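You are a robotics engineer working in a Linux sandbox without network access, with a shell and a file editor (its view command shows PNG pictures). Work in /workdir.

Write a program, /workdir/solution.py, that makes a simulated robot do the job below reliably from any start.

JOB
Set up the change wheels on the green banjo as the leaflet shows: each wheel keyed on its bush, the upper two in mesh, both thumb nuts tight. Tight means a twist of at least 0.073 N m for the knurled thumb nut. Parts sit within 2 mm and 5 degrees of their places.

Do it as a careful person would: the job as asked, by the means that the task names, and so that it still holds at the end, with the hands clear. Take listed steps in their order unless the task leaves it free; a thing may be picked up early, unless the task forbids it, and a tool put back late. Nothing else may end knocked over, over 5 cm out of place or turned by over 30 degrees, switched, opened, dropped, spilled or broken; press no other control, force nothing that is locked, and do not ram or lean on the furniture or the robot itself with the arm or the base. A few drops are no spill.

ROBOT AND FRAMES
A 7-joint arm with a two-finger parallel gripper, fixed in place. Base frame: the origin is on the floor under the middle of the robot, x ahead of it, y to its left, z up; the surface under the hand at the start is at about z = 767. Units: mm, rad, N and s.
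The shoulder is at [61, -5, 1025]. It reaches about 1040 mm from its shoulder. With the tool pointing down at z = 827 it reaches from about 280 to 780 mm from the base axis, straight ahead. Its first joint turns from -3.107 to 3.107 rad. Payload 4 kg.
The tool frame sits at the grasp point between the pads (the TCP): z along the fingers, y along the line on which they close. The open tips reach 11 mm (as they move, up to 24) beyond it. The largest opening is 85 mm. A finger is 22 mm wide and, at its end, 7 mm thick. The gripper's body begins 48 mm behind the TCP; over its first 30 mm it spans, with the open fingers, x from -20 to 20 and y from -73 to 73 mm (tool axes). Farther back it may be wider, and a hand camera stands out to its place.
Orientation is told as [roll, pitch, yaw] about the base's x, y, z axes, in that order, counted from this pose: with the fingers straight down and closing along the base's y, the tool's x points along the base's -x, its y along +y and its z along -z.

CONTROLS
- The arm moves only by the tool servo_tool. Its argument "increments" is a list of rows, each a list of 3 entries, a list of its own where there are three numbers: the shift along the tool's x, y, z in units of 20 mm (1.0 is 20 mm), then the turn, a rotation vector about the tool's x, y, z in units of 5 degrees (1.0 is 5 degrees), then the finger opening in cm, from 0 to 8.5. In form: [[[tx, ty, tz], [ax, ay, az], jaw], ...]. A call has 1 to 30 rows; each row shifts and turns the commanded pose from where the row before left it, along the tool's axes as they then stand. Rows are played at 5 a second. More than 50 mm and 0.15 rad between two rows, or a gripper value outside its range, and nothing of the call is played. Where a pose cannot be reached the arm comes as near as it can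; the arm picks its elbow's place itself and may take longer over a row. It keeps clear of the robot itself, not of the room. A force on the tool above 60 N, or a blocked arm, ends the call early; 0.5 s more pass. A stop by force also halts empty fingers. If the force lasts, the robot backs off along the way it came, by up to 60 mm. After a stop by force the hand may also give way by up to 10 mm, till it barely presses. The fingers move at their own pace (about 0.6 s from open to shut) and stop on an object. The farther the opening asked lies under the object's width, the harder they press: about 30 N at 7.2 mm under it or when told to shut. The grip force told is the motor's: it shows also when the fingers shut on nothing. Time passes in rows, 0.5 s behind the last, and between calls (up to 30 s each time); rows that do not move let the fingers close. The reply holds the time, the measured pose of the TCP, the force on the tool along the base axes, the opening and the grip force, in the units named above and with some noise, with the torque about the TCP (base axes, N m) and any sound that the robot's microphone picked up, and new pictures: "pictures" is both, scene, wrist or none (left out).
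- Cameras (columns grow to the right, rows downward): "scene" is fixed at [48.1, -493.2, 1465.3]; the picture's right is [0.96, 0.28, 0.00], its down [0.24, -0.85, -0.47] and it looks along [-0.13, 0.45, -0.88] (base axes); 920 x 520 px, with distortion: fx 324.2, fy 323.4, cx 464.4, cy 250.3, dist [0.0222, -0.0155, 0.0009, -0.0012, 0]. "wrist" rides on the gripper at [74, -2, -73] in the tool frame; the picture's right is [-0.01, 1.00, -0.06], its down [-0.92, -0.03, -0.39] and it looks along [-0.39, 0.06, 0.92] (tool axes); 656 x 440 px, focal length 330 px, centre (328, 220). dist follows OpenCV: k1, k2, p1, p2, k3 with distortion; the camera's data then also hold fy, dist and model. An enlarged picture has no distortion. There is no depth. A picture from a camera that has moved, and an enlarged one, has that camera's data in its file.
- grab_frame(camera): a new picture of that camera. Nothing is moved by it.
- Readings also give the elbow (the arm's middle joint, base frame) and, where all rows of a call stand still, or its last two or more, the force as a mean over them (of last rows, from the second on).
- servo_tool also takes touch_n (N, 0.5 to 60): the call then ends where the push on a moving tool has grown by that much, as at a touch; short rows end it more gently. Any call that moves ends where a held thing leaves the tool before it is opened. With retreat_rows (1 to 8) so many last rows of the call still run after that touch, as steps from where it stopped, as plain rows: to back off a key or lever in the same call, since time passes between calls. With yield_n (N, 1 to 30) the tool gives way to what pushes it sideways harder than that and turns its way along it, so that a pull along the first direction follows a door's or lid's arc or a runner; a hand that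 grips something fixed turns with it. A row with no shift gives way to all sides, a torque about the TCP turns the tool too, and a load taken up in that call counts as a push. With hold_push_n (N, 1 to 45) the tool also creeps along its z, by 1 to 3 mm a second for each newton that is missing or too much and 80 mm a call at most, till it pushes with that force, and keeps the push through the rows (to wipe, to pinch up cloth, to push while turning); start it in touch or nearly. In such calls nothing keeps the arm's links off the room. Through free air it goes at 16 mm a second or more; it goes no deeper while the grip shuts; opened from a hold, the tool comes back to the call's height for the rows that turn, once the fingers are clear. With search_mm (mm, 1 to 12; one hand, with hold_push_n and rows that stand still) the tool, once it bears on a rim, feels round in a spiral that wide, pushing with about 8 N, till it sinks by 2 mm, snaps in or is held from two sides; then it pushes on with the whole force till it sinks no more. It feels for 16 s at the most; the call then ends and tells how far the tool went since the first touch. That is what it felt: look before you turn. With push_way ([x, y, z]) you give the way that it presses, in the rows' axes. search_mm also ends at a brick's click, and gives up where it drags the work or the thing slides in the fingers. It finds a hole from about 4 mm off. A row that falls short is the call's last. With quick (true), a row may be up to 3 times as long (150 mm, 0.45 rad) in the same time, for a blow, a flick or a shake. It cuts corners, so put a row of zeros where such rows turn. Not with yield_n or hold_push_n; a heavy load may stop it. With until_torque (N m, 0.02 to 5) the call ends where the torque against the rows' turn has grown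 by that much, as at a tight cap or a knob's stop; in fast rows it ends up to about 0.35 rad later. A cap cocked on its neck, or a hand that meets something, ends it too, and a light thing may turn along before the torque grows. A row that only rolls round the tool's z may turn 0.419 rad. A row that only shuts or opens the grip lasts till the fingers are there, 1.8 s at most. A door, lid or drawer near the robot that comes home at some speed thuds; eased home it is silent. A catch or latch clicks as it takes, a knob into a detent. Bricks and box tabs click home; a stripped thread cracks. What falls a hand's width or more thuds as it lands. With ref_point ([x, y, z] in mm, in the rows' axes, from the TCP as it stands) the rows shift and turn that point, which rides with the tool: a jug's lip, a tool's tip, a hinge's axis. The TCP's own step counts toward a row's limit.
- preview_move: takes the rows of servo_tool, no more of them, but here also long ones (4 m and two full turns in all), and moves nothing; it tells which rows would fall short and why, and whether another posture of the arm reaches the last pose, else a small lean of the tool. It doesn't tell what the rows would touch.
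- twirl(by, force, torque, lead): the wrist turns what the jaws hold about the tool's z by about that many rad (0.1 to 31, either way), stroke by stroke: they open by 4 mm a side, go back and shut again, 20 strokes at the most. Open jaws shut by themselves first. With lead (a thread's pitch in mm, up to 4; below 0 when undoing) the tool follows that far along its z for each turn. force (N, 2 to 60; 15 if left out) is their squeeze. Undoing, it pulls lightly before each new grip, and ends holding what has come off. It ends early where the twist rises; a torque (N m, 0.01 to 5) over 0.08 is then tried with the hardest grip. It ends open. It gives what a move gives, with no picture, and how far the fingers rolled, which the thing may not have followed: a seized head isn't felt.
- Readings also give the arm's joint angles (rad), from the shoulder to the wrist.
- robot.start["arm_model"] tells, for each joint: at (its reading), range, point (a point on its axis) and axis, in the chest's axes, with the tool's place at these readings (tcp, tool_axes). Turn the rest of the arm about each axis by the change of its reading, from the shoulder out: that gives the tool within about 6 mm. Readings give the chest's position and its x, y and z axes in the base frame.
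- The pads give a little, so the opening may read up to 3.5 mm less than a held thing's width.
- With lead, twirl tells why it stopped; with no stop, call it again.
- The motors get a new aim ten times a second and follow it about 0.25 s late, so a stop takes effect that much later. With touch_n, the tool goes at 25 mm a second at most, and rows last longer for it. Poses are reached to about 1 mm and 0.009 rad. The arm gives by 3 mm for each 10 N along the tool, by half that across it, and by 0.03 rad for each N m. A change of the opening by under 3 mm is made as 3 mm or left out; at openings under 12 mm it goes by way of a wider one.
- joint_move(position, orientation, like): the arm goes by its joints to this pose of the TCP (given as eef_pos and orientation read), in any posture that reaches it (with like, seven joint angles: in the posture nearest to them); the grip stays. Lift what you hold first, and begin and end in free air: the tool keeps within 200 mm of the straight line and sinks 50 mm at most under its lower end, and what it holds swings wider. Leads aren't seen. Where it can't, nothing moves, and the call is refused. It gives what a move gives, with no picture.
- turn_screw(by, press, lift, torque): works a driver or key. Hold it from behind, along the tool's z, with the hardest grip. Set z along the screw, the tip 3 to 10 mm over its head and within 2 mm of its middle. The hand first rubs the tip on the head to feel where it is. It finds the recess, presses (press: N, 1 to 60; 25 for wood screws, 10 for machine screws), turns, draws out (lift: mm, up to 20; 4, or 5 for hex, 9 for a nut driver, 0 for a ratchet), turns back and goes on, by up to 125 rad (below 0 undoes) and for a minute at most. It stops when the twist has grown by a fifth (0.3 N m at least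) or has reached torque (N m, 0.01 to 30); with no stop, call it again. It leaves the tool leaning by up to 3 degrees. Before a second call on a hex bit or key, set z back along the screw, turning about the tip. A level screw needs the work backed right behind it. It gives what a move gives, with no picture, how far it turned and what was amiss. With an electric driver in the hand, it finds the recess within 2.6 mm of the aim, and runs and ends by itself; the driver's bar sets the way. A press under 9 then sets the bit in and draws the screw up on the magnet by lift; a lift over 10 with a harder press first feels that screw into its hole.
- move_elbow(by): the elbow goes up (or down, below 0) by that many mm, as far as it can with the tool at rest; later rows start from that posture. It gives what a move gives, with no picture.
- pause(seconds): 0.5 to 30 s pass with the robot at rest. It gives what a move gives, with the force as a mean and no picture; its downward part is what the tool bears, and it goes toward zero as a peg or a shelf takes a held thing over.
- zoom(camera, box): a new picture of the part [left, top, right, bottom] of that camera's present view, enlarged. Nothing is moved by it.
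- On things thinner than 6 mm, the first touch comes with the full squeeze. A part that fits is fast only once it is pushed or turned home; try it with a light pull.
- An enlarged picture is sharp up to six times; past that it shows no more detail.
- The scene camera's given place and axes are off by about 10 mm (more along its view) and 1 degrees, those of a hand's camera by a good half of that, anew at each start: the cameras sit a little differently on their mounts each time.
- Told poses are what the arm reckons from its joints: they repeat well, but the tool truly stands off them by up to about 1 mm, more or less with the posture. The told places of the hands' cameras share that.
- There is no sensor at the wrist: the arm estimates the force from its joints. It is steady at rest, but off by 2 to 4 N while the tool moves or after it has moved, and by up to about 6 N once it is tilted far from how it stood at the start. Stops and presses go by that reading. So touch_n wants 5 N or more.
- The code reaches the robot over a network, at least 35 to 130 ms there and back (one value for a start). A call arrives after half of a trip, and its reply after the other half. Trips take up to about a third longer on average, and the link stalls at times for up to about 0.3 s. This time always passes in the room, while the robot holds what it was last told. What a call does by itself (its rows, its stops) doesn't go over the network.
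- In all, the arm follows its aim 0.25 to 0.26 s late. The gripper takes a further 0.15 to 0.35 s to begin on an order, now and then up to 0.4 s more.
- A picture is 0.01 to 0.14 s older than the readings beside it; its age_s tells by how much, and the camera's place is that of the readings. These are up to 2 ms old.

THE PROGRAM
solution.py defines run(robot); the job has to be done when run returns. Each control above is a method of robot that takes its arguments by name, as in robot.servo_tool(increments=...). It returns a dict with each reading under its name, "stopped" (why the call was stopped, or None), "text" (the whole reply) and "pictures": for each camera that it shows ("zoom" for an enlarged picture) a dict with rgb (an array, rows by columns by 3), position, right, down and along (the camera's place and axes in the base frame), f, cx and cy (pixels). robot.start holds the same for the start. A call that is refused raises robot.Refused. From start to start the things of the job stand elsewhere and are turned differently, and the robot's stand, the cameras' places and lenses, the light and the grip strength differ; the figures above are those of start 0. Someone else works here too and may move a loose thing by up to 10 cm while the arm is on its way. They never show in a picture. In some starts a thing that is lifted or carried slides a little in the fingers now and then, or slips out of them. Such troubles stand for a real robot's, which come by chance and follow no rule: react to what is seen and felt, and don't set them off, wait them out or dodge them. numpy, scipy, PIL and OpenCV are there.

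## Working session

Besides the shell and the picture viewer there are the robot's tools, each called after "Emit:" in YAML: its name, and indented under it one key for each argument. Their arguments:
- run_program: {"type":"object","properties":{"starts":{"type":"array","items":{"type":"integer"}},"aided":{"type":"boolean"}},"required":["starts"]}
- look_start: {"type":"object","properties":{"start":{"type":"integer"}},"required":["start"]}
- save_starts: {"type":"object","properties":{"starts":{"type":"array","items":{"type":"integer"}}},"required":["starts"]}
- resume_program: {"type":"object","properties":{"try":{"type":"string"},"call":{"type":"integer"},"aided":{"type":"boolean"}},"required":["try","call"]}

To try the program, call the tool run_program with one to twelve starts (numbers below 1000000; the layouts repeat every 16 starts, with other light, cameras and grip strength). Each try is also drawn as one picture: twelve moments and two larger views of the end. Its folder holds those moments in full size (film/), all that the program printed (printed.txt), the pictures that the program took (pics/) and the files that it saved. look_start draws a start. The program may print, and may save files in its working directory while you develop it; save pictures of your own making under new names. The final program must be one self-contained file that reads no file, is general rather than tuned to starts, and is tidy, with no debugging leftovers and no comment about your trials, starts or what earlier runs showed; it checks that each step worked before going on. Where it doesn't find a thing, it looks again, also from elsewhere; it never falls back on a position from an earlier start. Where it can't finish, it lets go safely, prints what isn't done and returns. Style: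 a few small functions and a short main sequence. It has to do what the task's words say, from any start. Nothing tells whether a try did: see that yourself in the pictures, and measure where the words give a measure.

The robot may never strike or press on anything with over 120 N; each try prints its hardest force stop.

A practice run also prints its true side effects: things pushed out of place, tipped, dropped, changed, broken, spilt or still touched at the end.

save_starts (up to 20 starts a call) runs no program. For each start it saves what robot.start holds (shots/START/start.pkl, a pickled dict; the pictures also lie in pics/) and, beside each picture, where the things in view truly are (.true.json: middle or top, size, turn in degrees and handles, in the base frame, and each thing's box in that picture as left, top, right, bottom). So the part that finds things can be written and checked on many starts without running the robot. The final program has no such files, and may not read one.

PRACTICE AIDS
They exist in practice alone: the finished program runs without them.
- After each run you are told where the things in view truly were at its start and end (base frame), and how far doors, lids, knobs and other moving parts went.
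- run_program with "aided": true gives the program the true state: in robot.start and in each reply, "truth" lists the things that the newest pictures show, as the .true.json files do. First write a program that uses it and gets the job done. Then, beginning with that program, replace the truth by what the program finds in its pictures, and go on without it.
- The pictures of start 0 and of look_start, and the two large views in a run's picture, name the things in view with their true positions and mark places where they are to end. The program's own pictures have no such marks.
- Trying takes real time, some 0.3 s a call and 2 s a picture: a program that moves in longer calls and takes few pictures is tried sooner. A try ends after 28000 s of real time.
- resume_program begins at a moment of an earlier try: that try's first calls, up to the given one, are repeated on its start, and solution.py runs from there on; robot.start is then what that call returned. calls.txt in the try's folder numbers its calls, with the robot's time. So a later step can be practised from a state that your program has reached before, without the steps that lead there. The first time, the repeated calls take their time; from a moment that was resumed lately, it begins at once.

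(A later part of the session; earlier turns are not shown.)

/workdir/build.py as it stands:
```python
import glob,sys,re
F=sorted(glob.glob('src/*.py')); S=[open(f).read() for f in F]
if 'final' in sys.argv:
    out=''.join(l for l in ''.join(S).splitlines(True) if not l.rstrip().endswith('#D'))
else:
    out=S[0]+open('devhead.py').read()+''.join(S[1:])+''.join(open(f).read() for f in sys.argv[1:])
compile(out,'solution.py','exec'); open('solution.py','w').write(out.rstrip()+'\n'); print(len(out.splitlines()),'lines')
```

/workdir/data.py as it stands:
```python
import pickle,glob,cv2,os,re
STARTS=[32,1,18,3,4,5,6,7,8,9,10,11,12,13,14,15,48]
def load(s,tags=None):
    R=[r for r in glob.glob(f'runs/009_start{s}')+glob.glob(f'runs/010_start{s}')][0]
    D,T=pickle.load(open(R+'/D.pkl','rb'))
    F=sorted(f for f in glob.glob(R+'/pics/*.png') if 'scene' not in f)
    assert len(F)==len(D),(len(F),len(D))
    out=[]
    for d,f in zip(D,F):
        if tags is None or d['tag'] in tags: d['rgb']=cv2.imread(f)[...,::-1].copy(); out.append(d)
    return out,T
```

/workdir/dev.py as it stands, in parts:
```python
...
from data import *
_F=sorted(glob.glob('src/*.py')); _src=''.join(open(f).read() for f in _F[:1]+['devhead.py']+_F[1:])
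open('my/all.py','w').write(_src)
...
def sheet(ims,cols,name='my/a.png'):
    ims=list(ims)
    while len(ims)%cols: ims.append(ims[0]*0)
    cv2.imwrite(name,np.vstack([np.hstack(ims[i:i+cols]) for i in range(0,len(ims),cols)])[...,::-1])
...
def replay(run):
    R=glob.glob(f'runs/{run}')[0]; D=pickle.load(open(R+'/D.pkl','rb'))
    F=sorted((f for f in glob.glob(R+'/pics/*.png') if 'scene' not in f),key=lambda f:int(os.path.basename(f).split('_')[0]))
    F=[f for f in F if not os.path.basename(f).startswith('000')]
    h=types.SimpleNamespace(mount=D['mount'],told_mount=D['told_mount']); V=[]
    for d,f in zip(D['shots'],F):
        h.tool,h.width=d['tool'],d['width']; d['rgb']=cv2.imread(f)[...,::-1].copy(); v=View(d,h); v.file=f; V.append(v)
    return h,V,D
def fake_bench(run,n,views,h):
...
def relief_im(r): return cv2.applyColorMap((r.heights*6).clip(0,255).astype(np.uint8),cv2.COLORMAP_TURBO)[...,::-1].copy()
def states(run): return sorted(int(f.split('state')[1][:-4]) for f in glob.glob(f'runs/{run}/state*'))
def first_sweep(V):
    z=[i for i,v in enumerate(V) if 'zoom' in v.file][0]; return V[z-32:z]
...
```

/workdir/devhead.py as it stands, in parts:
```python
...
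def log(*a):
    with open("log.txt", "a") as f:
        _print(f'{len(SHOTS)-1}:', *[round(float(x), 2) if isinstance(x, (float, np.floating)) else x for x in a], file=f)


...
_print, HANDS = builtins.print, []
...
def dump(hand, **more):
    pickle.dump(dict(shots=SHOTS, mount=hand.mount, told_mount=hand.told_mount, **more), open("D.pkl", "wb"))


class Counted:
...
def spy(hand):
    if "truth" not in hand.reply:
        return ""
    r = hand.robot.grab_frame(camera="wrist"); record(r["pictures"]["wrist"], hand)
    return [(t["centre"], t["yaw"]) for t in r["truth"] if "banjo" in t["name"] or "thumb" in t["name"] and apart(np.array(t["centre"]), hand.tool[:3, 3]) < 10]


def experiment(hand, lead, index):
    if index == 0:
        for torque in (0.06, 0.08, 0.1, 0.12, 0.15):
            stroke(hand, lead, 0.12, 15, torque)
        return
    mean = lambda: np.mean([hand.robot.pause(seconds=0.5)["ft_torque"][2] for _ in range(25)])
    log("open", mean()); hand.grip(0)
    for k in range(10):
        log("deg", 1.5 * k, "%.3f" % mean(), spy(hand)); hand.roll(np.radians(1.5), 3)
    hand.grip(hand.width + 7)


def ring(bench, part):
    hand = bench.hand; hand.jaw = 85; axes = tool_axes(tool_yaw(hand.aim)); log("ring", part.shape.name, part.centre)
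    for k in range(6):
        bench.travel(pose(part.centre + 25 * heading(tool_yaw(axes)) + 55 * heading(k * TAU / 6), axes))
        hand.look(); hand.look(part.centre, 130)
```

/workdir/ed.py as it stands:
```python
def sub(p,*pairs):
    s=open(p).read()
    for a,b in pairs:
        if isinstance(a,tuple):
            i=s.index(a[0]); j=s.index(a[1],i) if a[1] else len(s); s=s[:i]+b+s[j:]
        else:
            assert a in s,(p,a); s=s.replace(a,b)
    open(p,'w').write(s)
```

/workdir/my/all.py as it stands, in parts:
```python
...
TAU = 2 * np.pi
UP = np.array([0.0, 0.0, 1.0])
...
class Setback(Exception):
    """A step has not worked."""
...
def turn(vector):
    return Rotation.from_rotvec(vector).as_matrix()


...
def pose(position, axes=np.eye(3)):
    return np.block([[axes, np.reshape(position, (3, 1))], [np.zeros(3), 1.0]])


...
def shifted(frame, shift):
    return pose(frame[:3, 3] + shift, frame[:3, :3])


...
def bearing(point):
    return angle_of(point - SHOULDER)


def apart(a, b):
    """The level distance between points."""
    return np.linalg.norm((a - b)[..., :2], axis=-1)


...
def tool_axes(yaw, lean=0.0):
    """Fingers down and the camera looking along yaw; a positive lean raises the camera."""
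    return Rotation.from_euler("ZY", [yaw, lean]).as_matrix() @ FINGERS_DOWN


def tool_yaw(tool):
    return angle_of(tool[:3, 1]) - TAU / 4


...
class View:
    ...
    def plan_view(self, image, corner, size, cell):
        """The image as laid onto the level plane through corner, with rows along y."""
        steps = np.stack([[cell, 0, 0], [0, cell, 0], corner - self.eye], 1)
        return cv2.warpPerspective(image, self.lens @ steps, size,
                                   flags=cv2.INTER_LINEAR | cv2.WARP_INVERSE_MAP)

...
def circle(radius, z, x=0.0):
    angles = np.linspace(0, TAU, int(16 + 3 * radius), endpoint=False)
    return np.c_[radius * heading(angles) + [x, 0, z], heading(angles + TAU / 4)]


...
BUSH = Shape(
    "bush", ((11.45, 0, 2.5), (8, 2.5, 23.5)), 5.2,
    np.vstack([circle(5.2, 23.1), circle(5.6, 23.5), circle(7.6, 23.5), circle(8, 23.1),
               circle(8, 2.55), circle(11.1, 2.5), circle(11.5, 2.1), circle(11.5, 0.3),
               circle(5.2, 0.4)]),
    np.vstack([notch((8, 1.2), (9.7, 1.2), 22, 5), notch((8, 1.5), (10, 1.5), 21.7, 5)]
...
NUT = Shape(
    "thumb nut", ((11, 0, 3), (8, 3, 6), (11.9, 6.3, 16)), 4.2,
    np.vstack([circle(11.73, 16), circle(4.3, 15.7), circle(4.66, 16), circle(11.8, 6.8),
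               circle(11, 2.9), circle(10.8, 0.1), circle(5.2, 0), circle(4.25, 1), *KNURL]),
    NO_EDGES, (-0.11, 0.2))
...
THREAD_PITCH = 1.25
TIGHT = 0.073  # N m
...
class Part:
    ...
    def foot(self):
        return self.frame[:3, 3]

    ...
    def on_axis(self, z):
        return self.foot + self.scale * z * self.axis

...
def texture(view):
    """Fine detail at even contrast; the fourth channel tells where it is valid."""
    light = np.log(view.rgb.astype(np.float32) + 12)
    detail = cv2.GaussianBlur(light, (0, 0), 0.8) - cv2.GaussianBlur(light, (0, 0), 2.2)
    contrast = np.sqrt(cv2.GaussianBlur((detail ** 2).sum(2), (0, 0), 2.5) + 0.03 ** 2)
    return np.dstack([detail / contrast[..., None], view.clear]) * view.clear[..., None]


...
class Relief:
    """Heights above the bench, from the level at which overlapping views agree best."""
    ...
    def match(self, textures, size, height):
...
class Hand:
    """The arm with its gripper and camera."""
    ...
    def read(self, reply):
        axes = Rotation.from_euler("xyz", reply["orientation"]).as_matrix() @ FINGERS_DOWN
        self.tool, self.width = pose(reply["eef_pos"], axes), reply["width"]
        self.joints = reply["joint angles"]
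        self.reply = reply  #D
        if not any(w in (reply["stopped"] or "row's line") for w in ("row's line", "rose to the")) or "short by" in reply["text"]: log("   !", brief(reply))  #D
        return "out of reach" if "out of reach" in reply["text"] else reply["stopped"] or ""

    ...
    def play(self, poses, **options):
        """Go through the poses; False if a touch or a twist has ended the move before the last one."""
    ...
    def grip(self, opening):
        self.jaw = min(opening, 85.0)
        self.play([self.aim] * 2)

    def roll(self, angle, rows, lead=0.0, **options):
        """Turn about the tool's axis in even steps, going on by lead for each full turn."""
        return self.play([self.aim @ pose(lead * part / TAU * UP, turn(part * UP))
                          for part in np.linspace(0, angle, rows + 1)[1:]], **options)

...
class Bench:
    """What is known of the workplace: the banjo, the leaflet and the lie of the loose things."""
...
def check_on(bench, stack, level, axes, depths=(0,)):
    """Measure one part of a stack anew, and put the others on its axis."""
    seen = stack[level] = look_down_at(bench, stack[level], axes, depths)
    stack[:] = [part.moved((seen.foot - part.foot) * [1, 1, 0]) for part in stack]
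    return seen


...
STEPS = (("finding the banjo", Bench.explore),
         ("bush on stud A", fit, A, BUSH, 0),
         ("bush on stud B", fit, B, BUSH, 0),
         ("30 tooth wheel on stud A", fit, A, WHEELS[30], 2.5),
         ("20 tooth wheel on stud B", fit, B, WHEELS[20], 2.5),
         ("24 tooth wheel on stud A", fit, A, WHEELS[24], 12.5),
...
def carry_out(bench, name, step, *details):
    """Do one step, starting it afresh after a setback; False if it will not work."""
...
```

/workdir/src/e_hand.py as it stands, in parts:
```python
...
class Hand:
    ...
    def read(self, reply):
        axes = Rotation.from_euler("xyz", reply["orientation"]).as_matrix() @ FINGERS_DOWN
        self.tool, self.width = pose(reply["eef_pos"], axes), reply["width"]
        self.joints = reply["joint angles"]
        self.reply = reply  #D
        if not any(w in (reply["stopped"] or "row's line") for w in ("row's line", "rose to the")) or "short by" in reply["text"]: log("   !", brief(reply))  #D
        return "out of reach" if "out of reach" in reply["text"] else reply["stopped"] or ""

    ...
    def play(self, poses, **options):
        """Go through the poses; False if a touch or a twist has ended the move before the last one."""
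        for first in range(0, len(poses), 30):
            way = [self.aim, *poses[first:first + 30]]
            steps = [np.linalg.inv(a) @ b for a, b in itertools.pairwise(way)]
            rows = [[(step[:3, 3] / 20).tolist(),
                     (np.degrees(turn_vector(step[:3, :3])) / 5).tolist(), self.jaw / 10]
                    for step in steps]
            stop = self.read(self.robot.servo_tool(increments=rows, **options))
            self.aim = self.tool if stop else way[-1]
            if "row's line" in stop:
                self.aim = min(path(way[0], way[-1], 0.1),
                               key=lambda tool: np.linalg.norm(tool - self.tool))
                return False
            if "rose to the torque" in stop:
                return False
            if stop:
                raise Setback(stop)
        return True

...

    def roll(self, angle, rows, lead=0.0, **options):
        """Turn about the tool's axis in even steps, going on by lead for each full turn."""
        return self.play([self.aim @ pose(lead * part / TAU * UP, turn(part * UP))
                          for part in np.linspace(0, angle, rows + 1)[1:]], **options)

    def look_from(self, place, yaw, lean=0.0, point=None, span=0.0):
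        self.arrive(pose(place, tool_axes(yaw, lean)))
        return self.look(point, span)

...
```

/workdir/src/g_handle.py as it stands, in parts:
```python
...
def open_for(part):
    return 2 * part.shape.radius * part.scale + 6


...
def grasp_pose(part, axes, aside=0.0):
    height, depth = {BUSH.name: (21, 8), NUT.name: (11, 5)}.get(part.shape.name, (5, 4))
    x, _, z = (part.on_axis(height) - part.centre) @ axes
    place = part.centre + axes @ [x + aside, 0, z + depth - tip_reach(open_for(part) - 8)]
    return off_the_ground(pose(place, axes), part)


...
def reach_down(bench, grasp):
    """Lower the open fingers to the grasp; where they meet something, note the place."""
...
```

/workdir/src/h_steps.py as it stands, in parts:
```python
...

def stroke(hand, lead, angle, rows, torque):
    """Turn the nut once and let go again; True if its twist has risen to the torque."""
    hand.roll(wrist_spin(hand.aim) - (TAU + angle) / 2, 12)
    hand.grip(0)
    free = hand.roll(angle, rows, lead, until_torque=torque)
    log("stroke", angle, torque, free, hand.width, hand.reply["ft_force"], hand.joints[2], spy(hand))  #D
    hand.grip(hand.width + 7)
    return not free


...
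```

Emit:
run_program:
  starts: [5,0,13,2,32]
  aided: true

```text
start 5: the program ran to its end; ended at 1232 s after 818 calls; force stops 0; side effects: none; picture: runs/027_start5/film.png
truly, at the start (base frame, mm): gear banjo middle [550.0, -100.0, 801.0], turned -6.0 degrees; keyed bush middle [666.0, -362.0, 797.0], turned -65.0 degrees; keyed bush middle [528.0, -390.0, 797.0], turned -127.0 degrees; thirty tooth wheel middle [653.0, 233.0, 790.0], turned -154.0 degrees; twenty-four tooth wheel middle [653.0, -185.0, 790.0], turned 135.0 degrees; twenty tooth wheel middle [682.0, 43.0, 790.0], turned -130.0 degrees; thirty-six tooth wheel middle [721.0, 178.0, 790.0], turned 159.0 degrees; knurled thumb nut middle [640.0, -415.0, 780.0], turned 64.0 degrees; knurled thumb nut middle [626.0, -382.0, 793.0], turned -82.0 degrees; twenty-seven tooth wheel middle [562.0, 92.0, 790.0], turned -86.0 degrees; change wheel board middle [617.0, 134.0, 781.0], turned -100.0 degrees; bush and nut board middle [580.0, -307.0, 782.0], turned -73.0 degrees
truly, at the end (base frame, mm): gear banjo middle [554.0, -99.0, 801.0], turned -7.0 degrees; keyed bush middle [587.0, -103.0, 806.0], turned -7.0 degrees; thirty tooth wheel middle [539.0, -97.0, 802.0], turned -75.0 degrees; twenty-four tooth wheel middle [539.0, -97.0, 813.0], turned -74.0 degrees; thirty-six tooth wheel middle [586.0, -103.0, 813.0], turned -8.0 degrees; knurled thumb nut middle [539.0, -97.0, 833.0], turned 48.0 degrees; knurled thumb nut middle [626.0, -382.0, 793.0], turned -82.0 degrees; twenty-seven tooth wheel middle [562.0, 92.0, 790.0], turned -86.0 degrees; bush and nut board middle [580.0, -307.0, 782.0], turned -73.0 degrees; thirty-three tooth wheel middle [649.0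, -286.0, 790.0], turned -67.0 degrees; change wheel board middle [617.0, 134.0, 781.0], turned -100.0 degrees; change wheel train leaflet middle [857.0, -157.0, 906.0], turned -93.0 degrees
Setback at 36 tooth wheel on stud B, in mesh: stopped in row 24: the held thing left the tool; the commanded pose is now the measured one t 436.3 call 259
Setback at 36 tooth wheel on stud B, in mesh: stopped in row 4: the held thing left the tool; the commanded pose is now the measured one t 547.5 call 335
Setback at thumb nut A tight: stopped in row 5: the torque grew by the amount asked; the commanded pose is now the measured one t 747.8 call 474
Setback at thumb nut A tight: stopped in row 2: the torque grew by the amount asked; the commanded pose is now the measured one t 827.0 call 530
Setback at thumb nut A tight: stopped in row 28: the torque grew by the amount asked; the commanded pose is now the measured one t 910.0 call 586
Setback at thumb nut A tight: stopped in row 2: the torque grew by the amount asked; the commanded pose is now the measured one t 982.1 call 642
Setback at thumb nut A tight: stopped in row 5: the torque grew by the amount asked; the commanded pose is now the measured one t 1063.5 call 698
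Setback at thumb nut A tight: stopped in row 30: the torque grew by the amount asked; the commanded pose is now the measured one t 1161.8 call 759
Setback at thumb nut A tight: stopped in row 2: the torque grew by the amount asked; the commanded pose is now the measured one t 1228.5 call 815
Not done: thumb nut A tight; thumb nut on stud B; thumb nut B tight t 1232.1 call 818

start 0: the program ran to its end; ended at 1069 s after 710 calls; force stops 0; side effects: none; picture: runs/027_start0/film.png
truly, at the start (base frame, mm): gear banjo middle [567.0, 85.0, 796.0], turned 26.0 degrees; keyed bush middle [703.0, -272.0, 779.0], turned -142.0 degrees; keyed bush middle [570.0, -135.0, 791.0], turned -37.0 degrees; thirty tooth wheel middle [500.0, 313.0, 784.0], turned 10.0 degrees; twenty-four tooth wheel middle [592.0, -85.0, 784.0], turned -163.0 degrees; twenty tooth wheel middle [705.0, 186.0, 784.0], turned 58.0 degrees; thirty-six tooth wheel middle [704.0, 324.0, 784.0], turned -30.0 degrees; knurled thumb nut middle [611.0, -203.0, 787.0], turned 1.0 degrees; knurled thumb nut middle [619.0, -305.0, 775.0], turned -48.0 degrees; bush and nut board middle [652.0, -156.0, 777.0], turned -76.0 degrees; thirty-three tooth wheel middle [721.0, -139.0, 784.0], turned -70.0 degrees; change wheel train leaflet middle [894.0, 34.0, 914.0], turned -87.0 degrees; twenty-seven tooth wheel middle [554.0, 223.0, 784.0], turned -72.0 degrees
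truly, at the end (base frame, mm): gear banjo middle [568.0, 85.0, 796.0], turned 26.0 degrees; keyed bush middle [597.0, 99.0, 801.0], turned -95.0 degrees; keyed bush middle [555.0, 79.0, 801.0], turned -3.0 degrees; thirty tooth wheel middle [555.0, 79.0, 797.0], turned -3.0 degrees; twenty-four tooth wheel middle [554.0, 78.0, 807.0], turned 3.0 degrees; thirty-six tooth wheel middle [597.0, 99.0, 807.0], turned -93.0 degrees; knurled thumb nut middle [555.0, 78.0, 827.0], turned 91.0 degrees; knurled thumb nut middle [619.0, -305.0, 775.0], turned -48.0 degrees; twenty-seven tooth wheel middle [554.0, 223.0, 784.0], turned -72.0 degrees; change wheel board middle [597.0, 276.0, 776.0], turned -86.0 degrees; bush and nut board middle [652.0, -156.0, 777.0], turned -76.0 degrees; thirty-three tooth wheel middle [721.0, -139.0, 784.0], turned -70.0 degrees; change wheel train leaflet middle [894.0, 34.0, 914.0], turned -87.0 degrees
Setback at thumb nut A tight: stopped in row 5: the torque grew by the amount asked; the commanded pose is now the measured one t 580.9 call 366
Setback at thumb nut A tight: stopped in row 2: the torque grew by the amount asked; the commanded pose is now the measured one t 658.0 call 422
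Setback at thumb nut A tight: stopped in row 2: the torque grew by the amount asked; the commanded pose is now the measured one t 735.2 call 478
Setback at thumb nut A tight: stopped in row 13: the torque grew by the amount asked; the commanded pose is now the measured one t 829.4 call 539
Setback at thumb nut A tight: stopped in row 3: the torque grew by the amount asked; the commanded pose is now the measured one t 904.7 call 595
Setback at thumb nut A tight: stopped in row 2: the torque grew by the amount asked; the commanded pose is now the measured one t 983.9 call 651
Setback at thumb nut A tight: stopped in row 10: the torque grew by the amount asked; the commanded pose is now the measured one t 1065.3 call 707
Not done: thumb nut A tight; thumb nut on stud B; thumb nut B tight t 1069.2 call 710

start 13: the program ran to its end; ended at 1382 s after 891 calls; force stops 0; side effects: none; picture: runs/027_start13/film.png
truly, at the start (base frame, mm): gear banjo middle [328.0, -445.0, 677.0], turned -5.0 degrees; keyed bush middle [229.0, -623.0, 673.0], turned -33.0 degrees; keyed bush middle [174.0, -538.0, 673.0], turned 77.0 degrees; thirty tooth wheel middle [470.0, -172.0, 666.0], turned 94.0 degrees; twenty-four tooth wheel middle [279.0, -554.0, 666.0], turned -72.0 degrees; twenty tooth wheel middle [497.0, -334.0, 666.0], turned 73.0 degrees; thirty-six tooth wheel middle [601.0, -278.0, 666.0], turned -108.0 degrees; knurled thumb nut middle [204.0, -719.0, 658.0], turned 124.0 degrees; knurled thumb nut middle [146.0, -639.0, 669.0], turned 37.0 degrees; twenty-seven tooth wheel middle [445.0, -296.0, 666.0], turned -104.0 degrees; change wheel board middle [503.0, -277.0, 659.0], turned -118.0 degrees; change wheel train leaflet middle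 [523.0, -627.0, 776.0], turned -129.0 degrees; thirty-three tooth wheel middle [279.0, -632.0, 666.0], turned -113.0 degrees
truly, at the end (base frame, mm): gear banjo middle [328.0, -447.0, 677.0], turned -5.0 degrees; keyed bush middle [357.0, -449.0, 681.0], turned -3.0 degrees; thirty tooth wheel middle [315.0, -446.0, 677.0], turned 54.0 degrees; twenty-four tooth wheel middle [315.0, -446.0, 687.0], turned 47.0 degrees; thirty-six tooth wheel middle [357.0, -449.0, 687.0], turned -5.0 degrees; knurled thumb nut middle [204.0, -719.0, 658.0], turned 124.0 degrees; knurled thumb nut middle [315.0, -446.0, 703.0], turned 124.0 degrees; twenty-seven tooth wheel middle [445.0, -296.0, 666.0], turned -104.0 degrees; bush and nut board middle [224.0, -601.0, 659.0], turned -119.0 degrees; change wheel board middle [503.0, -277.0, 659.0], turned -118.0 degrees; thirty-three tooth wheel middle [279.0, -632.0, 666.0], turned -113.0 degrees; change wheel train leaflet middle [523.0, -627.0, 776.0], turned -129.0 degrees
Setback at 30 tooth wheel on stud A: stopped in row 10: the held thing left the tool; the commanded pose is now the measured one t 303.4 call 199
Setback at 36 tooth wheel on stud B, in mesh: stopped in row 12: the held thing left the tool; the commanded pose is now the measured one t 674.6 call 409
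Setback at thumb nut A tight: stopped in row 12: the torque grew by the amount asked; the commanded pose is now the measured one t 858.7 call 532
Setback at thumb nut A tight: stopped in row 3: the torque grew by the amount asked; the commanded pose is now the measured one t 933.7 call 588
Setback at thumb nut A tight: stopped in row 3: the torque grew by the amount asked; the commanded pose is now the measured one t 1025.7 call 649
Setback at thumb nut A tight: stopped in row 4: the torque grew by the amount asked; the commanded pose is now the measured one t 1145.7 call 720
Setback at thumb nut A tight: stopped in row 27: the torque grew by the amount asked; the commanded pose is now the measured one t 1228.7 call 776
Setback at thumb nut A tight: stopped in row 3: the torque grew by the amount asked; the commanded pose is now the measured one t 1298.9 call 832
Setback at thumb nut A tight: stopped in row 9: the torque grew by the amount asked; the commanded pose is now the measured one t 1378.4 call 888
Not done: thumb nut A tight; thumb nut on stud B; thumb nut B tight t 1382.4 call 891

start 2: the program ran to its end; ended at 1202 s after 797 calls; force stops 0; side effects: none; picture: runs/027_start2/film.png
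truly, at the start (base frame, mm): gear banjo middle [526.0, -356.0, 725.0], turned 134.0 degrees; keyed bush middle [375.0, -451.0, 721.0], turned -74.0 degrees; keyed bush middle [382.0, -524.0, 721.0], turned 45.0 degrees; thirty tooth wheel middle [639.0, -99.0, 714.0], turned 136.0 degrees; twenty-four tooth wheel middle [448.0, -437.0, 714.0], turned -151.0 degrees; twenty tooth wheel middle [702.0, -226.0, 714.0], turned 137.0 degrees; thirty-six tooth wheel middle [704.0, -95.0, 712.0], turned 54.0 degrees; knurled thumb nut middle [523.0, -477.0, 706.0], turned -69.0 degrees; knurled thumb nut middle [295.0, -563.0, 706.0], turned -66.0 degrees; bush and nut board middle [395.0, -516.0, 707.0], turned -149.0 degrees; thirty-three tooth wheel middle [428.0, -572.0, 714.0], turned -143.0 degrees
truly, at the end (base frame, mm): gear banjo middle [530.0, -356.0, 725.0], turned 134.0 degrees; keyed bush middle [509.0, -335.0, 729.0], turned -47.0 degrees; keyed bush middle [539.0, -366.0, 729.0], turned 70.0 degrees; thirty tooth wheel middle [539.0, -366.0, 726.0], turned 69.0 degrees; twenty-four tooth wheel middle [539.0, -366.0, 735.0], turned 68.0 degrees; thirty-six tooth wheel middle [509.0, -335.0, 735.0], turned -47.0 degrees; knurled thumb nut middle [523.0, -477.0, 706.0], turned -69.0 degrees; knurled thumb nut middle [539.0, -366.0, 755.0], turned 95.0 degrees; twenty-seven tooth wheel middle [606.0, -206.0, 714.0], turned -111.0 degrees; bush and nut board middle [395.0, -516.0, 707.0], turned -149.0 degrees; change wheel board middle [668.0, -193.0, 707.0], turned -125.0 degrees; thirty-three tooth wheel middle [428.0, -572.0, 714.0], turned -143.0 degrees; change wheel train leaflet middle [776.0, -470.0, 826.0], turned -131.0 degrees
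Setback at 24 tooth wheel on stud A: stopped in row 4: the held thing left the tool; the commanded pose is now the measured one t 354.1 call 226
Setback at 24 tooth wheel on stud A: stopped in row 7: the held thing left the tool; the commanded pose is now the measured one t 452.4 call 291
Setback at thumb nut A tight: stopped in row 7: the torque grew by the amount asked; the commanded pose is now the measured one t 720.0 call 458
Setback at thumb nut A tight: stopped in row 3: the torque grew by the amount asked; the commanded pose is now the measured one t 797.1 call 514
Setback at thumb nut A tight: stopped in row 2: the torque grew by the amount asked; the commanded pose is now the measured one t 875.4 call 570
Setback at thumb nut A tight: stopped in row 2: the torque grew by the amount asked; the commanded pose is now the measured one t 956.1 call 626
Setback at thumb nut A tight: stopped in row 5: the torque grew by the amount asked; the commanded pose is now the measured one t 1037.9 call 682
Setback at thumb nut A tight: stopped in row 4: the torque grew by the amount asked; the commanded pose is now the measured one t 1117.0 call 738
Setback at thumb nut A tight: stopped in row 21: the torque grew by the amount asked; the commanded pose is now the measured one t 1197.9 call 794
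Not done: thumb nut A tight; thumb nut on stud B; thumb nut B tight t 1202.1 call 797

start 32: the program ran to its end; ended at 974 s after 678 calls; force stops 0; side effects: none; picture: runs/027_start32/film.png
truly, at the start (base frame, mm): gear banjo middle [567.0, 85.0, 796.0], turned 26.0 degrees; keyed bush middle [703.0, -272.0, 779.0], turned -142.0 degrees; keyed bush middle [570.0, -135.0, 791.0], turned -37.0 degrees; thirty tooth wheel middle [500.0, 313.0, 784.0], turned 10.0 degrees; twenty-four tooth wheel middle [592.0, -85.0, 784.0], turned -163.0 degrees; twenty tooth wheel middle [705.0, 186.0, 784.0], turned 58.0 degrees; thirty-six tooth wheel middle [704.0, 324.0, 784.0], turned -30.0 degrees; knurled thumb nut middle [611.0, -203.0, 787.0], turned 1.0 degrees; knurled thumb nut middle [615.0, -285.0, 779.0], turned 12.0 degrees; bush and nut board middle [652.0, -156.0, 777.0], turned -76.0 degrees; thirty-three tooth wheel middle [721.0, -139.0, 784.0], turned -70.0 degrees; twenty-seven tooth wheel middle [554.0, 223.0, 784.0], turned -72.0 degrees
truly, at the end (base frame, mm): gear banjo middle [568.0, 84.0, 796.0], turned 26.0 degrees; keyed bush middle [597.0, 99.0, 801.0], turned -157.0 degrees; thirty tooth wheel middle [555.0, 78.0, 797.0], turned -94.0 degrees; twenty-four tooth wheel middle [555.0, 77.0, 807.0], turned -95.0 degrees; thirty-six tooth wheel middle [597.0, 99.0, 807.0], turned -156.0 degrees; knurled thumb nut middle [555.0, 78.0, 829.0], turned 76.0 degrees; knurled thumb nut middle [615.0, -285.0, 779.0], turned 12.0 degrees; twenty-seven tooth wheel middle [554.0, 223.0, 784.0], turned -72.0 degrees; change wheel board middle [597.0, 276.0, 776.0], turned -86.0 degrees; bush and nut board middle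 [652.0, -156.0, 777.0], turned -76.0 degrees; thirty-three tooth wheel middle [721.0, -139.0, 784.0], turned -70.0 degrees; change wheel train leaflet middle [894.0, 34.0, 914.0], turned -87.0 degrees
Setback at thumb nut A tight: stopped in row 3: the torque grew by the amount asked; the commanded pose is now the measured one t 506.0 call 339
Setback at thumb nut A tight: stopped in row 5: the torque grew by the amount asked; the commanded pose is now the measured one t 584.8 call 395
Setback at thumb nut A tight: stopped in row 6: the torque grew by the amount asked; the commanded pose is now the measured one t 662.0 call 451
Setback at thumb nut A tight: stopped in row 3: the torque grew by the amount asked; the commanded pose is now the measured one t 736.8 call 507
Setback at thumb nut A tight: stopped in row 18: the torque grew by the amount asked; the commanded pose is now the measured one t 818.4 call 563
Setback at thumb nut A tight: stopped in row 6: the torque grew by the amount asked; the commanded pose is now the measured one t 893.1 call 619
Setback at thumb nut A tight: stopped in row 3: the torque grew by the amount asked; the commanded pose is now the measured one t 970.1 call 675
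Not done: thumb nut A tight; thumb nut on stud B; thumb nut B tight t 973.8 call 678
```

```bash
cd /workdir
cat > x6.py <<'EOF'


def run(robot):
    robot = Counted(robot); bench = Bench(Hand(robot)); hand = bench.hand; HANDS.append(hand)
    for k in (0, 7):
        carry_out(bench, *STEPS[k])
    stack, lead = bench.stacks[0], THREAD_PITCH * bench.scale
    axes = tool_axes(bearing(stack[0].foot) + TAU / 2)
    def regrip(back=0):
        hand.aim = hand.tool; hand.jaw = open_for(stack[-1]) + 4
        hand.play([shifted(hand.aim, 20 * UP)] * 2); hand.roll(back, 30)
        nut = check_on(bench, stack, -1, axes, (-2, 1, 4, 7))
        reach_down(bench, shifted(grasp_pose(nut, axes), 2 * UP))
        return hand.joints[6]
    def tw(**k):
        t = hand.reply["t"]; stop = hand.read(robot.twirl(lead=np.sign(k["by"]) * lead, **k)); r = hand.reply
        log("twirl", k, r["fingers rolled"], r["strokes"], "%.0fs" % (r["t"] - t), stop[:30], spy(hand))
        return stop
    j = regrip()
    for _ in range(4):
        stop = tw(by=20, force=8, torque=0.06); j = regrip(hand.joints[6] - j)
        if stop: break
    for force, torque in ((2, 0.06), (4, 0.06), (8, 0.03), (15, 0.06), (30, 0.06)):
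        tw(by=-2, force=40); tw(by=4, force=force, torque=torque); j = regrip(hand.joints[6] - j)
    tw(by=-1, force=40)
    for _ in range(10):
        if tw(by=0.2, force=15, torque=0.06): break
    tw(by=0.2, force=15, torque=0.1)
    tw(by=-0.25, force=40); j = regrip(hand.joints[6] - j)
    mean = lambda: np.mean([hand.robot.pause(seconds=0.5)["ft_torque"][2] for _ in range(20)])
    log("open", mean()); hand.grip(0)
    for k in range(11):
        log("deg", 2 * k, "%.3f" % mean(), spy(hand)); hand.roll(np.radians(2), 3)
    hand.grip(hand.width + 7)
EOF
python build.py x6.py
```

```text
1469 lines
```

Emit:
run_program:
  starts: [5,0,6]
  aided: true

```text
start 5: the program ran to its end; ended at 1085 s after 602 calls; force stops 0; side effects: the hand isn't clear of train banjo; picture: runs/028_start5/film.png
truly, at the start (base frame, mm): gear banjo middle [550.0, -100.0, 801.0], turned -6.0 degrees; keyed bush middle [666.0, -362.0, 797.0], turned -65.0 degrees; keyed bush middle [528.0, -390.0, 797.0], turned -127.0 degrees; thirty tooth wheel middle [653.0, 233.0, 790.0], turned -154.0 degrees; twenty-four tooth wheel middle [653.0, -185.0, 790.0], turned 135.0 degrees; twenty tooth wheel middle [682.0, 43.0, 790.0], turned -130.0 degrees; thirty-six tooth wheel middle [721.0, 178.0, 790.0], turned 159.0 degrees; knurled thumb nut middle [640.0, -415.0, 780.0], turned 64.0 degrees; knurled thumb nut middle [626.0, -382.0, 793.0], turned -82.0 degrees; twenty-seven tooth wheel middle [562.0, 92.0, 790.0], turned -86.0 degrees; change wheel board middle [617.0, 134.0, 781.0], turned -100.0 degrees; bush and nut board middle [580.0, -307.0, 782.0], turned -73.0 degrees
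truly, at the end (base frame, mm): gear banjo middle [541.0, -108.0, 801.0], turned -68.0 degrees; keyed bush middle [666.0, -362.0, 797.0], turned -65.0 degrees; keyed bush middle [528.0, -390.0, 797.0], turned -127.0 degrees; thirty tooth wheel middle [653.0, 233.0, 790.0], turned -154.0 degrees; twenty-four tooth wheel middle [653.0, -185.0, 790.0], turned 135.0 degrees; twenty tooth wheel middle [682.0, 43.0, 790.0], turned -130.0 degrees; knurled thumb nut middle [535.0, -94.0, 828.0], turned 26.0 degrees; knurled thumb nut middle [626.0, -382.0, 793.0], turned -82.0 degrees; twenty-seven tooth wheel middle [562.0, 92.0, 790.0], turned -86.0 degrees; bush and nut board middle [580.0, -307.0, 782.0], turned -73.0 degrees; thirty-three tooth wheel middle [649.0, -286.0, 790.0], turned -67.0 degrees; change wheel board middle [617.0, 134.0, 781.0], turned -100.0 degrees; change wheel train leaflet middle [857.0, -157.0, 906.0], turned -93.0 degrees
Setback at thumb nut on stud A: the fingers met something on their way down t 213.2 call 147

start 0: the program ran to its end; ended at 970 s after 529 calls; force stops 0; side effects: the hand isn't clear of train nut a; picture: runs/028_start0/film.png
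truly, at the start (base frame, mm): gear banjo middle [567.0, 85.0, 796.0], turned 26.0 degrees; keyed bush middle [703.0, -272.0, 779.0], turned -142.0 degrees; keyed bush middle [570.0, -135.0, 791.0], turned -37.0 degrees; thirty tooth wheel middle [500.0, 313.0, 784.0], turned 10.0 degrees; twenty-four tooth wheel middle [592.0, -85.0, 784.0], turned -163.0 degrees; twenty tooth wheel middle [705.0, 186.0, 784.0], turned 58.0 degrees; thirty-six tooth wheel middle [704.0, 324.0, 784.0], turned -30.0 degrees; knurled thumb nut middle [611.0, -203.0, 787.0], turned 1.0 degrees; knurled thumb nut middle [619.0, -305.0, 775.0], turned -48.0 degrees; bush and nut board middle [652.0, -156.0, 777.0], turned -76.0 degrees; thirty-three tooth wheel middle [721.0, -139.0, 784.0], turned -70.0 degrees; change wheel train leaflet middle [894.0, 34.0, 914.0], turned -87.0 degrees; twenty-seven tooth wheel middle [554.0, 223.0, 784.0], turned -72.0 degrees
truly, at the end (base frame, mm): gear banjo middle [568.0, 84.0, 796.0], turned 26.0 degrees; keyed bush middle [703.0, -272.0, 779.0], turned -142.0 degrees; keyed bush middle [570.0, -135.0, 791.0], turned -37.0 degrees; thirty tooth wheel middle [500.0, 313.0, 784.0], turned 10.0 degrees; twenty-four tooth wheel middle [592.0, -85.0, 784.0], turned -163.0 degrees; twenty tooth wheel middle [705.0, 186.0, 784.0], turned 58.0 degrees; thirty-six tooth wheel middle [704.0, 324.0, 784.0], turned -30.0 degrees; knurled thumb nut middle [555.0, 77.0, 822.0], turned 63.0 degrees; knurled thumb nut middle [619.0, -305.0, 775.0], turned -48.0 degrees; twenty-seven tooth wheel middle [554.0, 223.0, 784.0], turned -72.0 degrees; change wheel board middle [597.0, 276.0, 776.0], turned -86.0 degrees; bush and nut board middle [652.0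, -156.0, 777.0], turned -76.0 degrees; thirty-three tooth wheel middle [721.0, -139.0, 784.0], turned -70.0 degrees; change wheel train leaflet middle [894.0, 34.0, 914.0], turned -87.0 degrees

start 6: the program ran to its end; ended at 959 s after 509 calls; force stops 0; side effects: the hand isn't clear of train nut b; picture: runs/028_start6/film.png
truly, at the start (base frame, mm): gear banjo middle [397.0, -508.0, 712.0], turned -59.0 degrees; keyed bush middle [206.0, -706.0, 708.0], turned -37.0 degrees; keyed bush middle [114.0, -682.0, 708.0], turned -132.0 degrees; thirty tooth wheel middle [510.0, -354.0, 701.0], turned -53.0 degrees; twenty-four tooth wheel middle [151.0, -617.0, 701.0], turned 79.0 degrees; twenty tooth wheel middle [501.0, -457.0, 701.0], turned -33.0 degrees; thirty-six tooth wheel middle [630.0, -374.0, 701.0], turned 10.0 degrees; knurled thumb nut middle [214.0, -744.0, 704.0], turned -127.0 degrees; knurled thumb nut middle [225.0, -579.0, 704.0], turned 154.0 degrees; bush and nut board middle [216.0, -650.0, 694.0], turned -126.0 degrees; thirty-three tooth wheel middle [269.0, -689.0, 701.0], turned -120.0 degrees
truly, at the end (base frame, mm): gear banjo middle [397.0, -509.0, 712.0], turned -64.0 degrees; keyed bush middle [206.0, -706.0, 708.0], turned -37.0 degrees; keyed bush middle [114.0, -682.0, 708.0], turned -132.0 degrees; thirty tooth wheel middle [510.0, -354.0, 701.0], turned -53.0 degrees; twenty-four tooth wheel middle [151.0, -617.0, 701.0], turned 79.0 degrees; twenty tooth wheel middle [501.0, -457.0, 701.0], turned -33.0 degrees; thirty-six tooth wheel middle [630.0, -374.0, 701.0], turned 10.0 degrees; knurled thumb nut middle [214.0, -744.0, 704.0], turned -127.0 degrees; knurled thumb nut middle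 [391.0, -497.0, 736.0], turned 120.0 degrees; twenty-seven tooth wheel middle [466.0, -391.0, 701.0], turned -115.0 degrees; change wheel board middle [528.0, -383.0, 694.0], turned -129.0 degrees; thirty-three tooth wheel middle [269.0, -689.0, 701.0], turned -120.0 degrees; bush and nut board middle [216.0, -650.0, 694.0], turned -126.0 degrees; change wheel train leaflet middle [624.0, -653.0, 819.0], turned -138.0 degrees
```

```bash
cd /workdir && for s in 5 0 6; do echo S$s; grep "twirl\|deg\|open\|sound\|crack" runs/028_start$s/log.txt | sed "s/^[0-9]*: //; s/[{}'(),]//g; s/\.0\b//g; s/the twist at the wrist rose to/STOP/; s/twirl //" | awk '/^deg/{printf "%s:%s(%s,%s) ",$2,$3,$7,$11; next} {print}' | cut -c1-400; echo; done
```

```text
S5
by: 20 force: 8 torque: 0.06 16.23 6 64s  [[551 -100 801] -7 [536 -98 832] -124]
by: 20 force: 8 torque: 0.06 16.23 6 62s  [[551 -99 801] -7 [536 -98 829] 24]
by: 20 force: 8 torque: 0.06 4.92 4 29s STOP [[550 -102 801] -21 [536 -97 828] 76]
by: -2 force: 40 -2.01 2 11s  [[550 -102 801] -21 [536 -97 828] -170]
by: 4 force: 2 torque: 0.06 1.68 3 16s STOP [[550 -103 801] -27 [537 -96 828] 67]
by: -2 force: 40 -2.01 2 11s  [[550 -103 801] -27 [537 -96 828] -178]
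by: 4 force: 4 torque: 0.06 1.68 3 16s STOP [[548 -104 801] -36 [536 -95 828] 59]
by: -2 force: 40 -2.01 2 11s  [[548 -104 801] -36 [536 -95 828] 174]
by: 4 force: 8 torque: 0.03 1.68 3 16s STOP [[548 -103 801] -36 [536 -95 828] 71]
by: -2 force: 40 -2.01 2 10s  [[548 -104 801] -36 [536 -95 828] -174]
by: 4 force: 15 torque: 0.06 2.09 3 17s STOP [[546 -105 801] -45 [536 -94 828] 52]
by: -2 force: 40 -2.01 2 11s  [[546 -105 801] -45 [536 -95 828] 167]
by: 4 force: 30 torque: 0.06 1.68 3 17s STOP [[544 -106 801] -53 [535 -94 828] 42]
by: -1 force: 40 -0.99 1 7s  [[544 -106 801] -53 [535 -94 828] 99]
by: 0.2 force: 15 torque: 0.06 0.21 1 6s  [[544 -106 801] -53 [535 -94 828] 88]
by: 0.2 force: 15 torque: 0.06 0.21 1 5s  [[544 -106 801] -53 [535 -94 828] 77]
by: 0.2 force: 15 torque: 0.06 0.21 1 6s  [[544 -106 801] -53 [535 -94 828] 66]
by: 0.2 force: 15 torque: 0.06 0.21 1 5s  [[544 -106 801] -53 [535 -94 828] 54]
by: 0.2 force: 15 torque: 0.06 0.21 1 6s  [[544 -106 801] -53 [535 -94 828] 43]
by: 0.2 force: 15 torque: 0.06 0.02 2 12s STOP [[543 -106 801] -58 [535 -94 828] 37]
by: 0.2 force: 15 torque: 0.1 0.02 2 12s STOP [[542 -107 801] -64 [535 -94 828] 32]
by: -0.25 force: 40 -0.24 1 6s  [[542 -107 801] -64 [535 -94 828] 47]
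open 0.02
0:-0.025(-64,47]) 2:-0.091(-64,45]) 4:-0.073(-64,43]) 6:-0.151(-64,41]) 8:-0.100(-64,39]) 10:-0.078(-64,37]) 12:-0.096(-64,35]) 14:-0.062(-64,33]) 16:-0.188(-64,31]) 18:-0.070(-64,30]) 20:0.065(-66,28]) 

S0
by: 20 force: 8 torque: 0.06 16.06 6 62s  [[568 84 796] 26 [555 78 826] -133]
by: 20 force: 8 torque: 0.06 16.06 6 62s  [[567 84 796] 26 [555 78 823] 22]
by: 20 force: 8 torque: 0.06 5.08 4 29s STOP [[567 84 796] 26 [554 78 822] 71]
by: -2 force: 40 -2.01 2 10s  [[567 84 796] 26 [554 78 822] -175]
by: 4 force: 2 torque: 0.06 1.68 3 16s STOP [[567 84 796] 26 [554 78 822] 70]
by: -2 force: 40 -2.01 2 11s  [[567 84 796] 26 [554 78 822] -175]
by: 4 force: 4 torque: 0.06 1.68 3 16s STOP [[567 84 796] 26 [554 78 822] 70]
by: -2 force: 40 -2.01 2 11s  [[567 84 796] 26 [554 78 822] -176]
by: 4 force: 8 torque: 0.03 1.26 3 16s STOP [[567 84 796] 26 [554 78 822] 81]
by: -2 force: 40 -2.01 2 11s  [[567 84 796] 26 [554 78 822] -164]
by: 4 force: 15 torque: 0.06 2.09 3 16s STOP [[567 84 796] 26 [554 78 822] 70]
by: -2 force: 40 -2.01 2 11s  [[567 84 796] 26 [554 78 822] -176]
by: 4 force: 30 torque: 0.06 1.68 3 16s STOP [[568 84 796] 27 [555 77 822] 69]
by: -1 force: 40 -0.99 1 6s  [[568 84 796] 26 [555 77 822] 126]
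by: 0.2 force: 15 torque: 0.06 0.21 1 6s  [[568 84 796] 26 [555 77 822] 115]
by: 0.2 force: 15 torque: 0.06 0.21 1 5s  [[568 84 796] 26 [555 77 822] 103]
by: 0.2 force: 15 torque: 0.06 0.21 1 5s  [[568 84 796] 26 [555 77 822] 91]
by: 0.2 force: 15 torque: 0.06 0.21 1 5s  [[568 84 796] 26 [555 77 822] 80]
by: 0.2 force: 15 torque: 0.06 0.02 2 12s STOP [[568 84 796] 27 [555 77 822] 72]
by: 0.2 force: 15 torque: 0.1 0.02 2 12s STOP [[568 84 796] 27 [555 77 822] 66]
by: -0.25 force: 40 -0.24 1 5s  [[568 84 796] 27 [555 77 822] 80]
open -0.08
0:-0.080(27,80]) 2:0.059(27,78]) 4:-0.043(27,76]) 6:-0.010(27,74]) 8:-0.076(27,72]) 10:0.138(27,70]) 12:0.008(27,68]) 14:-0.022(27,66]) 16:-0.088(27,64]) 18:0.201(26,63]) 20:0.098(26,63]) 

S6
by: 20 force: 8 torque: 0.06 15.88 6 61s  [[398 -508 712] -59 [391 -497 740] -66]
by: 20 force: 8 torque: 0.06 15.88 6 61s  [[398 -508 712] -59 [391 -496 737] 106]
by: 20 force: 8 torque: 0.06 5.34 4 29s STOP [[398 -508 712] -59 [391 -497 736] 135]
by: -2 force: 40 -2.01 2 11s  [[398 -508 712] -59 [391 -497 736] -111]
by: 4 force: 2 torque: 0.06 1.68 3 16s STOP [[398 -508 712] -59 [391 -496 736] 134]
by: -2 force: 40 -2.01 2 11s  [[398 -508 712] -59 [391 -496 736] -112]
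by: 4 force: 4 torque: 0.06 1.68 3 16s STOP [[398 -508 712] -59 [391 -496 736] 133]
by: -2 force: 40 -2.01 2 10s  [[398 -508 712] -59 [391 -496 736] -112]
by: 4 force: 8 torque: 0.03 1.26 3 17s STOP [[398 -508 712] -59 [391 -496 736] 145]
by: -2 force: 40 -2.01 2 11s  [[398 -508 712] -59 [391 -496 736] -101]
by: 4 force: 15 torque: 0.06 2.09 3 16s STOP [[398 -508 712] -59 [391 -496 736] 134]
by: -2 force: 40 -2.01 2 11s  [[398 -508 712] -59 [391 -496 736] -111]
by: 4 force: 30 torque: 0.06 1.66 3 16s STOP [[398 -508 712] -59 [391 -496 736] 134]
by: -1 force: 40 -0.99 1 7s  [[398 -508 712] -59 [391 -496 736] -169]
by: 0.2 force: 15 torque: 0.06 0.21 1 5s  [[398 -508 712] -59 [391 -496 736] -180]
by: 0.2 force: 15 torque: 0.06 0.21 1 6s  [[398 -508 712] -59 [391 -496 736] 168]
by: 0.2 force: 15 torque: 0.06 0.21 1 5s  [[398 -508 712] -59 [391 -496 736] 157]
by: 0.2 force: 15 torque: 0.06 0.21 1 6s  [[398 -508 712] -59 [391 -496 736] 145]
by: 0.2 force: 15 torque: 0.06 0.02 2 12s STOP [[398 -508 712] -59 [391 -496 736] 136]
by: 0.2 force: 15 torque: 0.1 0.02 2 13s STOP [[398 -508 712] -62 [391 -496 736] 125]
by: -0.25 force: 40 -0.24 1 5s  [[398 -508 712] -62 [391 -496 736] 139]
open 0.12
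0:0.043(-62,139]) 2:-0.004(-62,137]) 4:0.068(-62,135]) 6:0.047(-62,133]) 8:0.112(-62,132]) 10:0.160(-62,130]) 12:0.209(-62,128]) 14:-0.013(-62,126]) 16:0.174(-62,124]) 18:0.174(-62,123]) 20:0.158(-63,121]) 
```

```bash
cd /workdir
cat > e1.py <<'EOF'
from ed import sub
sub('src/e_hand.py',
(("    def roll(","    def look_from"),'''    def twirl(self, **options):
        """Turn what is between the fingers, rise off it and roll back; True if it went tight."""
        roll = self.joints[6]
        stop = self.read(self.robot.twirl(**options))
        log("twirl", options, self.tool[:3, 3] - self.aim[:3, 3], self.reply["fingers rolled"], stop, spy(self))  #D
        self.aim, self.jaw = self.tool, self.width
        clear, back = shifted(self.aim, 20 * UP), self.joints[6] - roll
        self.play([clear] * 2 + [clear @ pose([0, 0, 0], turn(angle * UP))
                                 for angle in np.linspace(0, back, int(abs(back) / 0.14) + 2)])
        return "rose to the torque" in stop

'''),
("""            if "rose to the torque" in stop:
                return False
""",""),
("False if a touch or a twist has ended","False if a touch has ended"),
('''or "short by" in reply["text"]''','''or "short by" in reply["text"] or "sound" in reply["text"] or "crack" in reply["text"]'''))
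sub('src/h_steps.py',
(("def stroke(",None),'''def look_at_nut(bench, stack):
    bench.hand.jaw = open_for(stack[-1])
    return check_on(bench, stack, -1, tool_axes(bearing(stack[0].foot) + TAU / 2), (-2, 1, 4, 7))


def turn_nut(bench, stack, angle, torque):
    """Centre the fingers on the nut and turn it; True if its twist has risen to the torque."""
    nut = look_at_nut(bench, stack)
    reach_down(bench, shifted(grasp_pose(nut, tool_axes(tool_yaw(bench.hand.aim))), 2 * UP))
    return bench.hand.twirl(by=angle, torque=torque, lead=THREAD_PITCH * bench.scale)


def tighten(bench, index):
    """Run the nut down, then tighten it in short turns so that the banjo is not swung round."""
    stack = bench.stacks[index]
    for _ in range(10):
        snug = turn_nut(bench, stack, 20, 0.4 * TIGHT)
        if snug and any(turn_nut(bench, stack, 0.15, 1.5 * TIGHT) for _ in range(5)):
            gap = look_at_nut(bench, stack).foot[2] - stack[0].on_axis(BUSH.height)[2]
            log("nut left", gap)  #D
            if gap > 4:
                raise Setback("the thumb nut binds before it is down")
            return
    raise Setback("the thumb nut would not go tight")


'''))
sub('devhead.py',(("def experiment","def ring"),""))
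EOF
python e1.py; grep -A2 " ring" runs/027_*/log.txt | grep -v again | cut -c1-170
```

```text
runs/027_start0/log.txt:60: ring bush [ 702.86 -272.67  779.65]
runs/027_start0/log.txt-73: grasp bush spin 3.97 lean [0.   0.01] at [-0.01 -0.   25.65] room -0.45 cost 11.16
--
runs/027_start0/log.txt:117: ring thumb nut [ 611.12 -203.68  787.65]
runs/027_start0/log.txt-130: grasp thumb nut spin 3.35 lean [-0.    0.01] at [ 4.   -0.   22.14] room 0.18 cost 10.41
--
runs/027_start13/log.txt:70: ring 30 tooth wheel [ 470.07 -172.35  666.62]
runs/027_start13/log.txt-83: grasp 30 tooth wheel spin 2.05 lean [ 0.   -0.02] at [-4.    0.02 19.59] room 3.13 cost 3.86
--
runs/027_start2/log.txt:155: ring thumb nut [ 295.01 -563.66  705.8 ]
runs/027_start2/log.txt-168: grasp thumb nut spin 4.71 lean [-0.01  0.02] at [-0.   -0.   22.02] room -0.65 cost 11.72
--
runs/027_start32/log.txt:60: ring bush [ 702.1  -271.58  780.54]
runs/027_start32/log.txt-73: grasp bush spin 4.71 lean [-0.    0.01] at [-3.99 -0.04 29.13] room 0.96 cost 8.86
--
runs/027_start32/log.txt:114: ring thumb nut [ 610.66 -203.06  788.34]
runs/027_start32/log.txt-127: grasp thumb nut spin 5.45 lean [-0.02 -0.01] at [ 4.    0.   22.14] room 0.79 cost 7.77
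--
runs/027_start5/log.txt:161: ring thumb nut [ 640.15 -415.16  780.54]
runs/027_start5/log.txt-174: grasp thumb nut spin 3.09 lean [ 0.06 -0.01] at [-0.33  0.02 25.66] room -0.35 cost 12.74
```

```bash
cd /workdir && cat > t15.py <<'EOF'
from dev import *
C=[(0,60,BUSH,[702.86,-272.67,779.65]),(0,117,NUT,[611.12,-203.68,787.65]),(2,155,NUT,[295.01,-563.66,705.8]),(5,161,NUT,[640.15,-415.16,780.54]),(32,114,NUT,[610.66,-203.06,788.34])]
out=[]
for s,i,sh,c in C:
    run=f'027_start{s}'; h,V,D=replay(run); b=fake_bench(run,states(run)[0],V[:1],h); c=np.array(c)
    d={'c':c,'table':b.table,'r':sh.radius*b.scale}
    for tag,vs,cell in (('sweep',first_sweep(V),1.25),('wide',V[i+1:i+13:2],0.8),('zoom',V[i+2:i+14:2],0.5)):
        r=Relief.__new__(Relief); r.CELL=cell; r.views=vs; r.corner=np.r_[c[:2]-55,b.table]; n=int(110/cell)
        tex=[texture(v) for v in vs]
        d[tag]=np.array([r.match(tex,(n,n),hh) for hh in np.arange(0,64,1.5)])
    v=min(V[i+1:i+13:2],key=lambda v:apart(v.eye,c)); d['top']=v.plan_view(v.rgb,np.r_[c[:2]-55,b.table+12],(264,264),110/264)
    out.append(d)
pickle.dump(out,open('my/L.pkl','wb'))
EOF
python t15.py; cat > t16.py <<'EOF'
from dev import *
L=pickle.load(open('my/L.pkl','rb')); rows=[[],[],[],[]]
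for d in L:
    rows[0].append(d['top'])
    for k,tag in enumerate(('sweep','wide','zoom')):
        M=d[tag]; Hs=np.arange(0,64,1.5); merit=(M>0.3)*(M-0.003*Hs[:,None,None]); H=Hs[merit.argmax(0)]; best=M.max(0)
        im=relief_im(types.SimpleNamespace(heights=H+3))*np.clip((best-.25)/.4,0,1)[...,None]
        im=cv2.resize(im.astype(np.uint8),(264,264),interpolation=cv2.INTER_NEAREST); cv2.circle(im,(132,132),int(d['r']*2.4),(255,255,255),1); rows[k+1].append(im)
sheet(sum(rows,[]),len(L))
EOF
python t16.py
```

```text
(no output)
```

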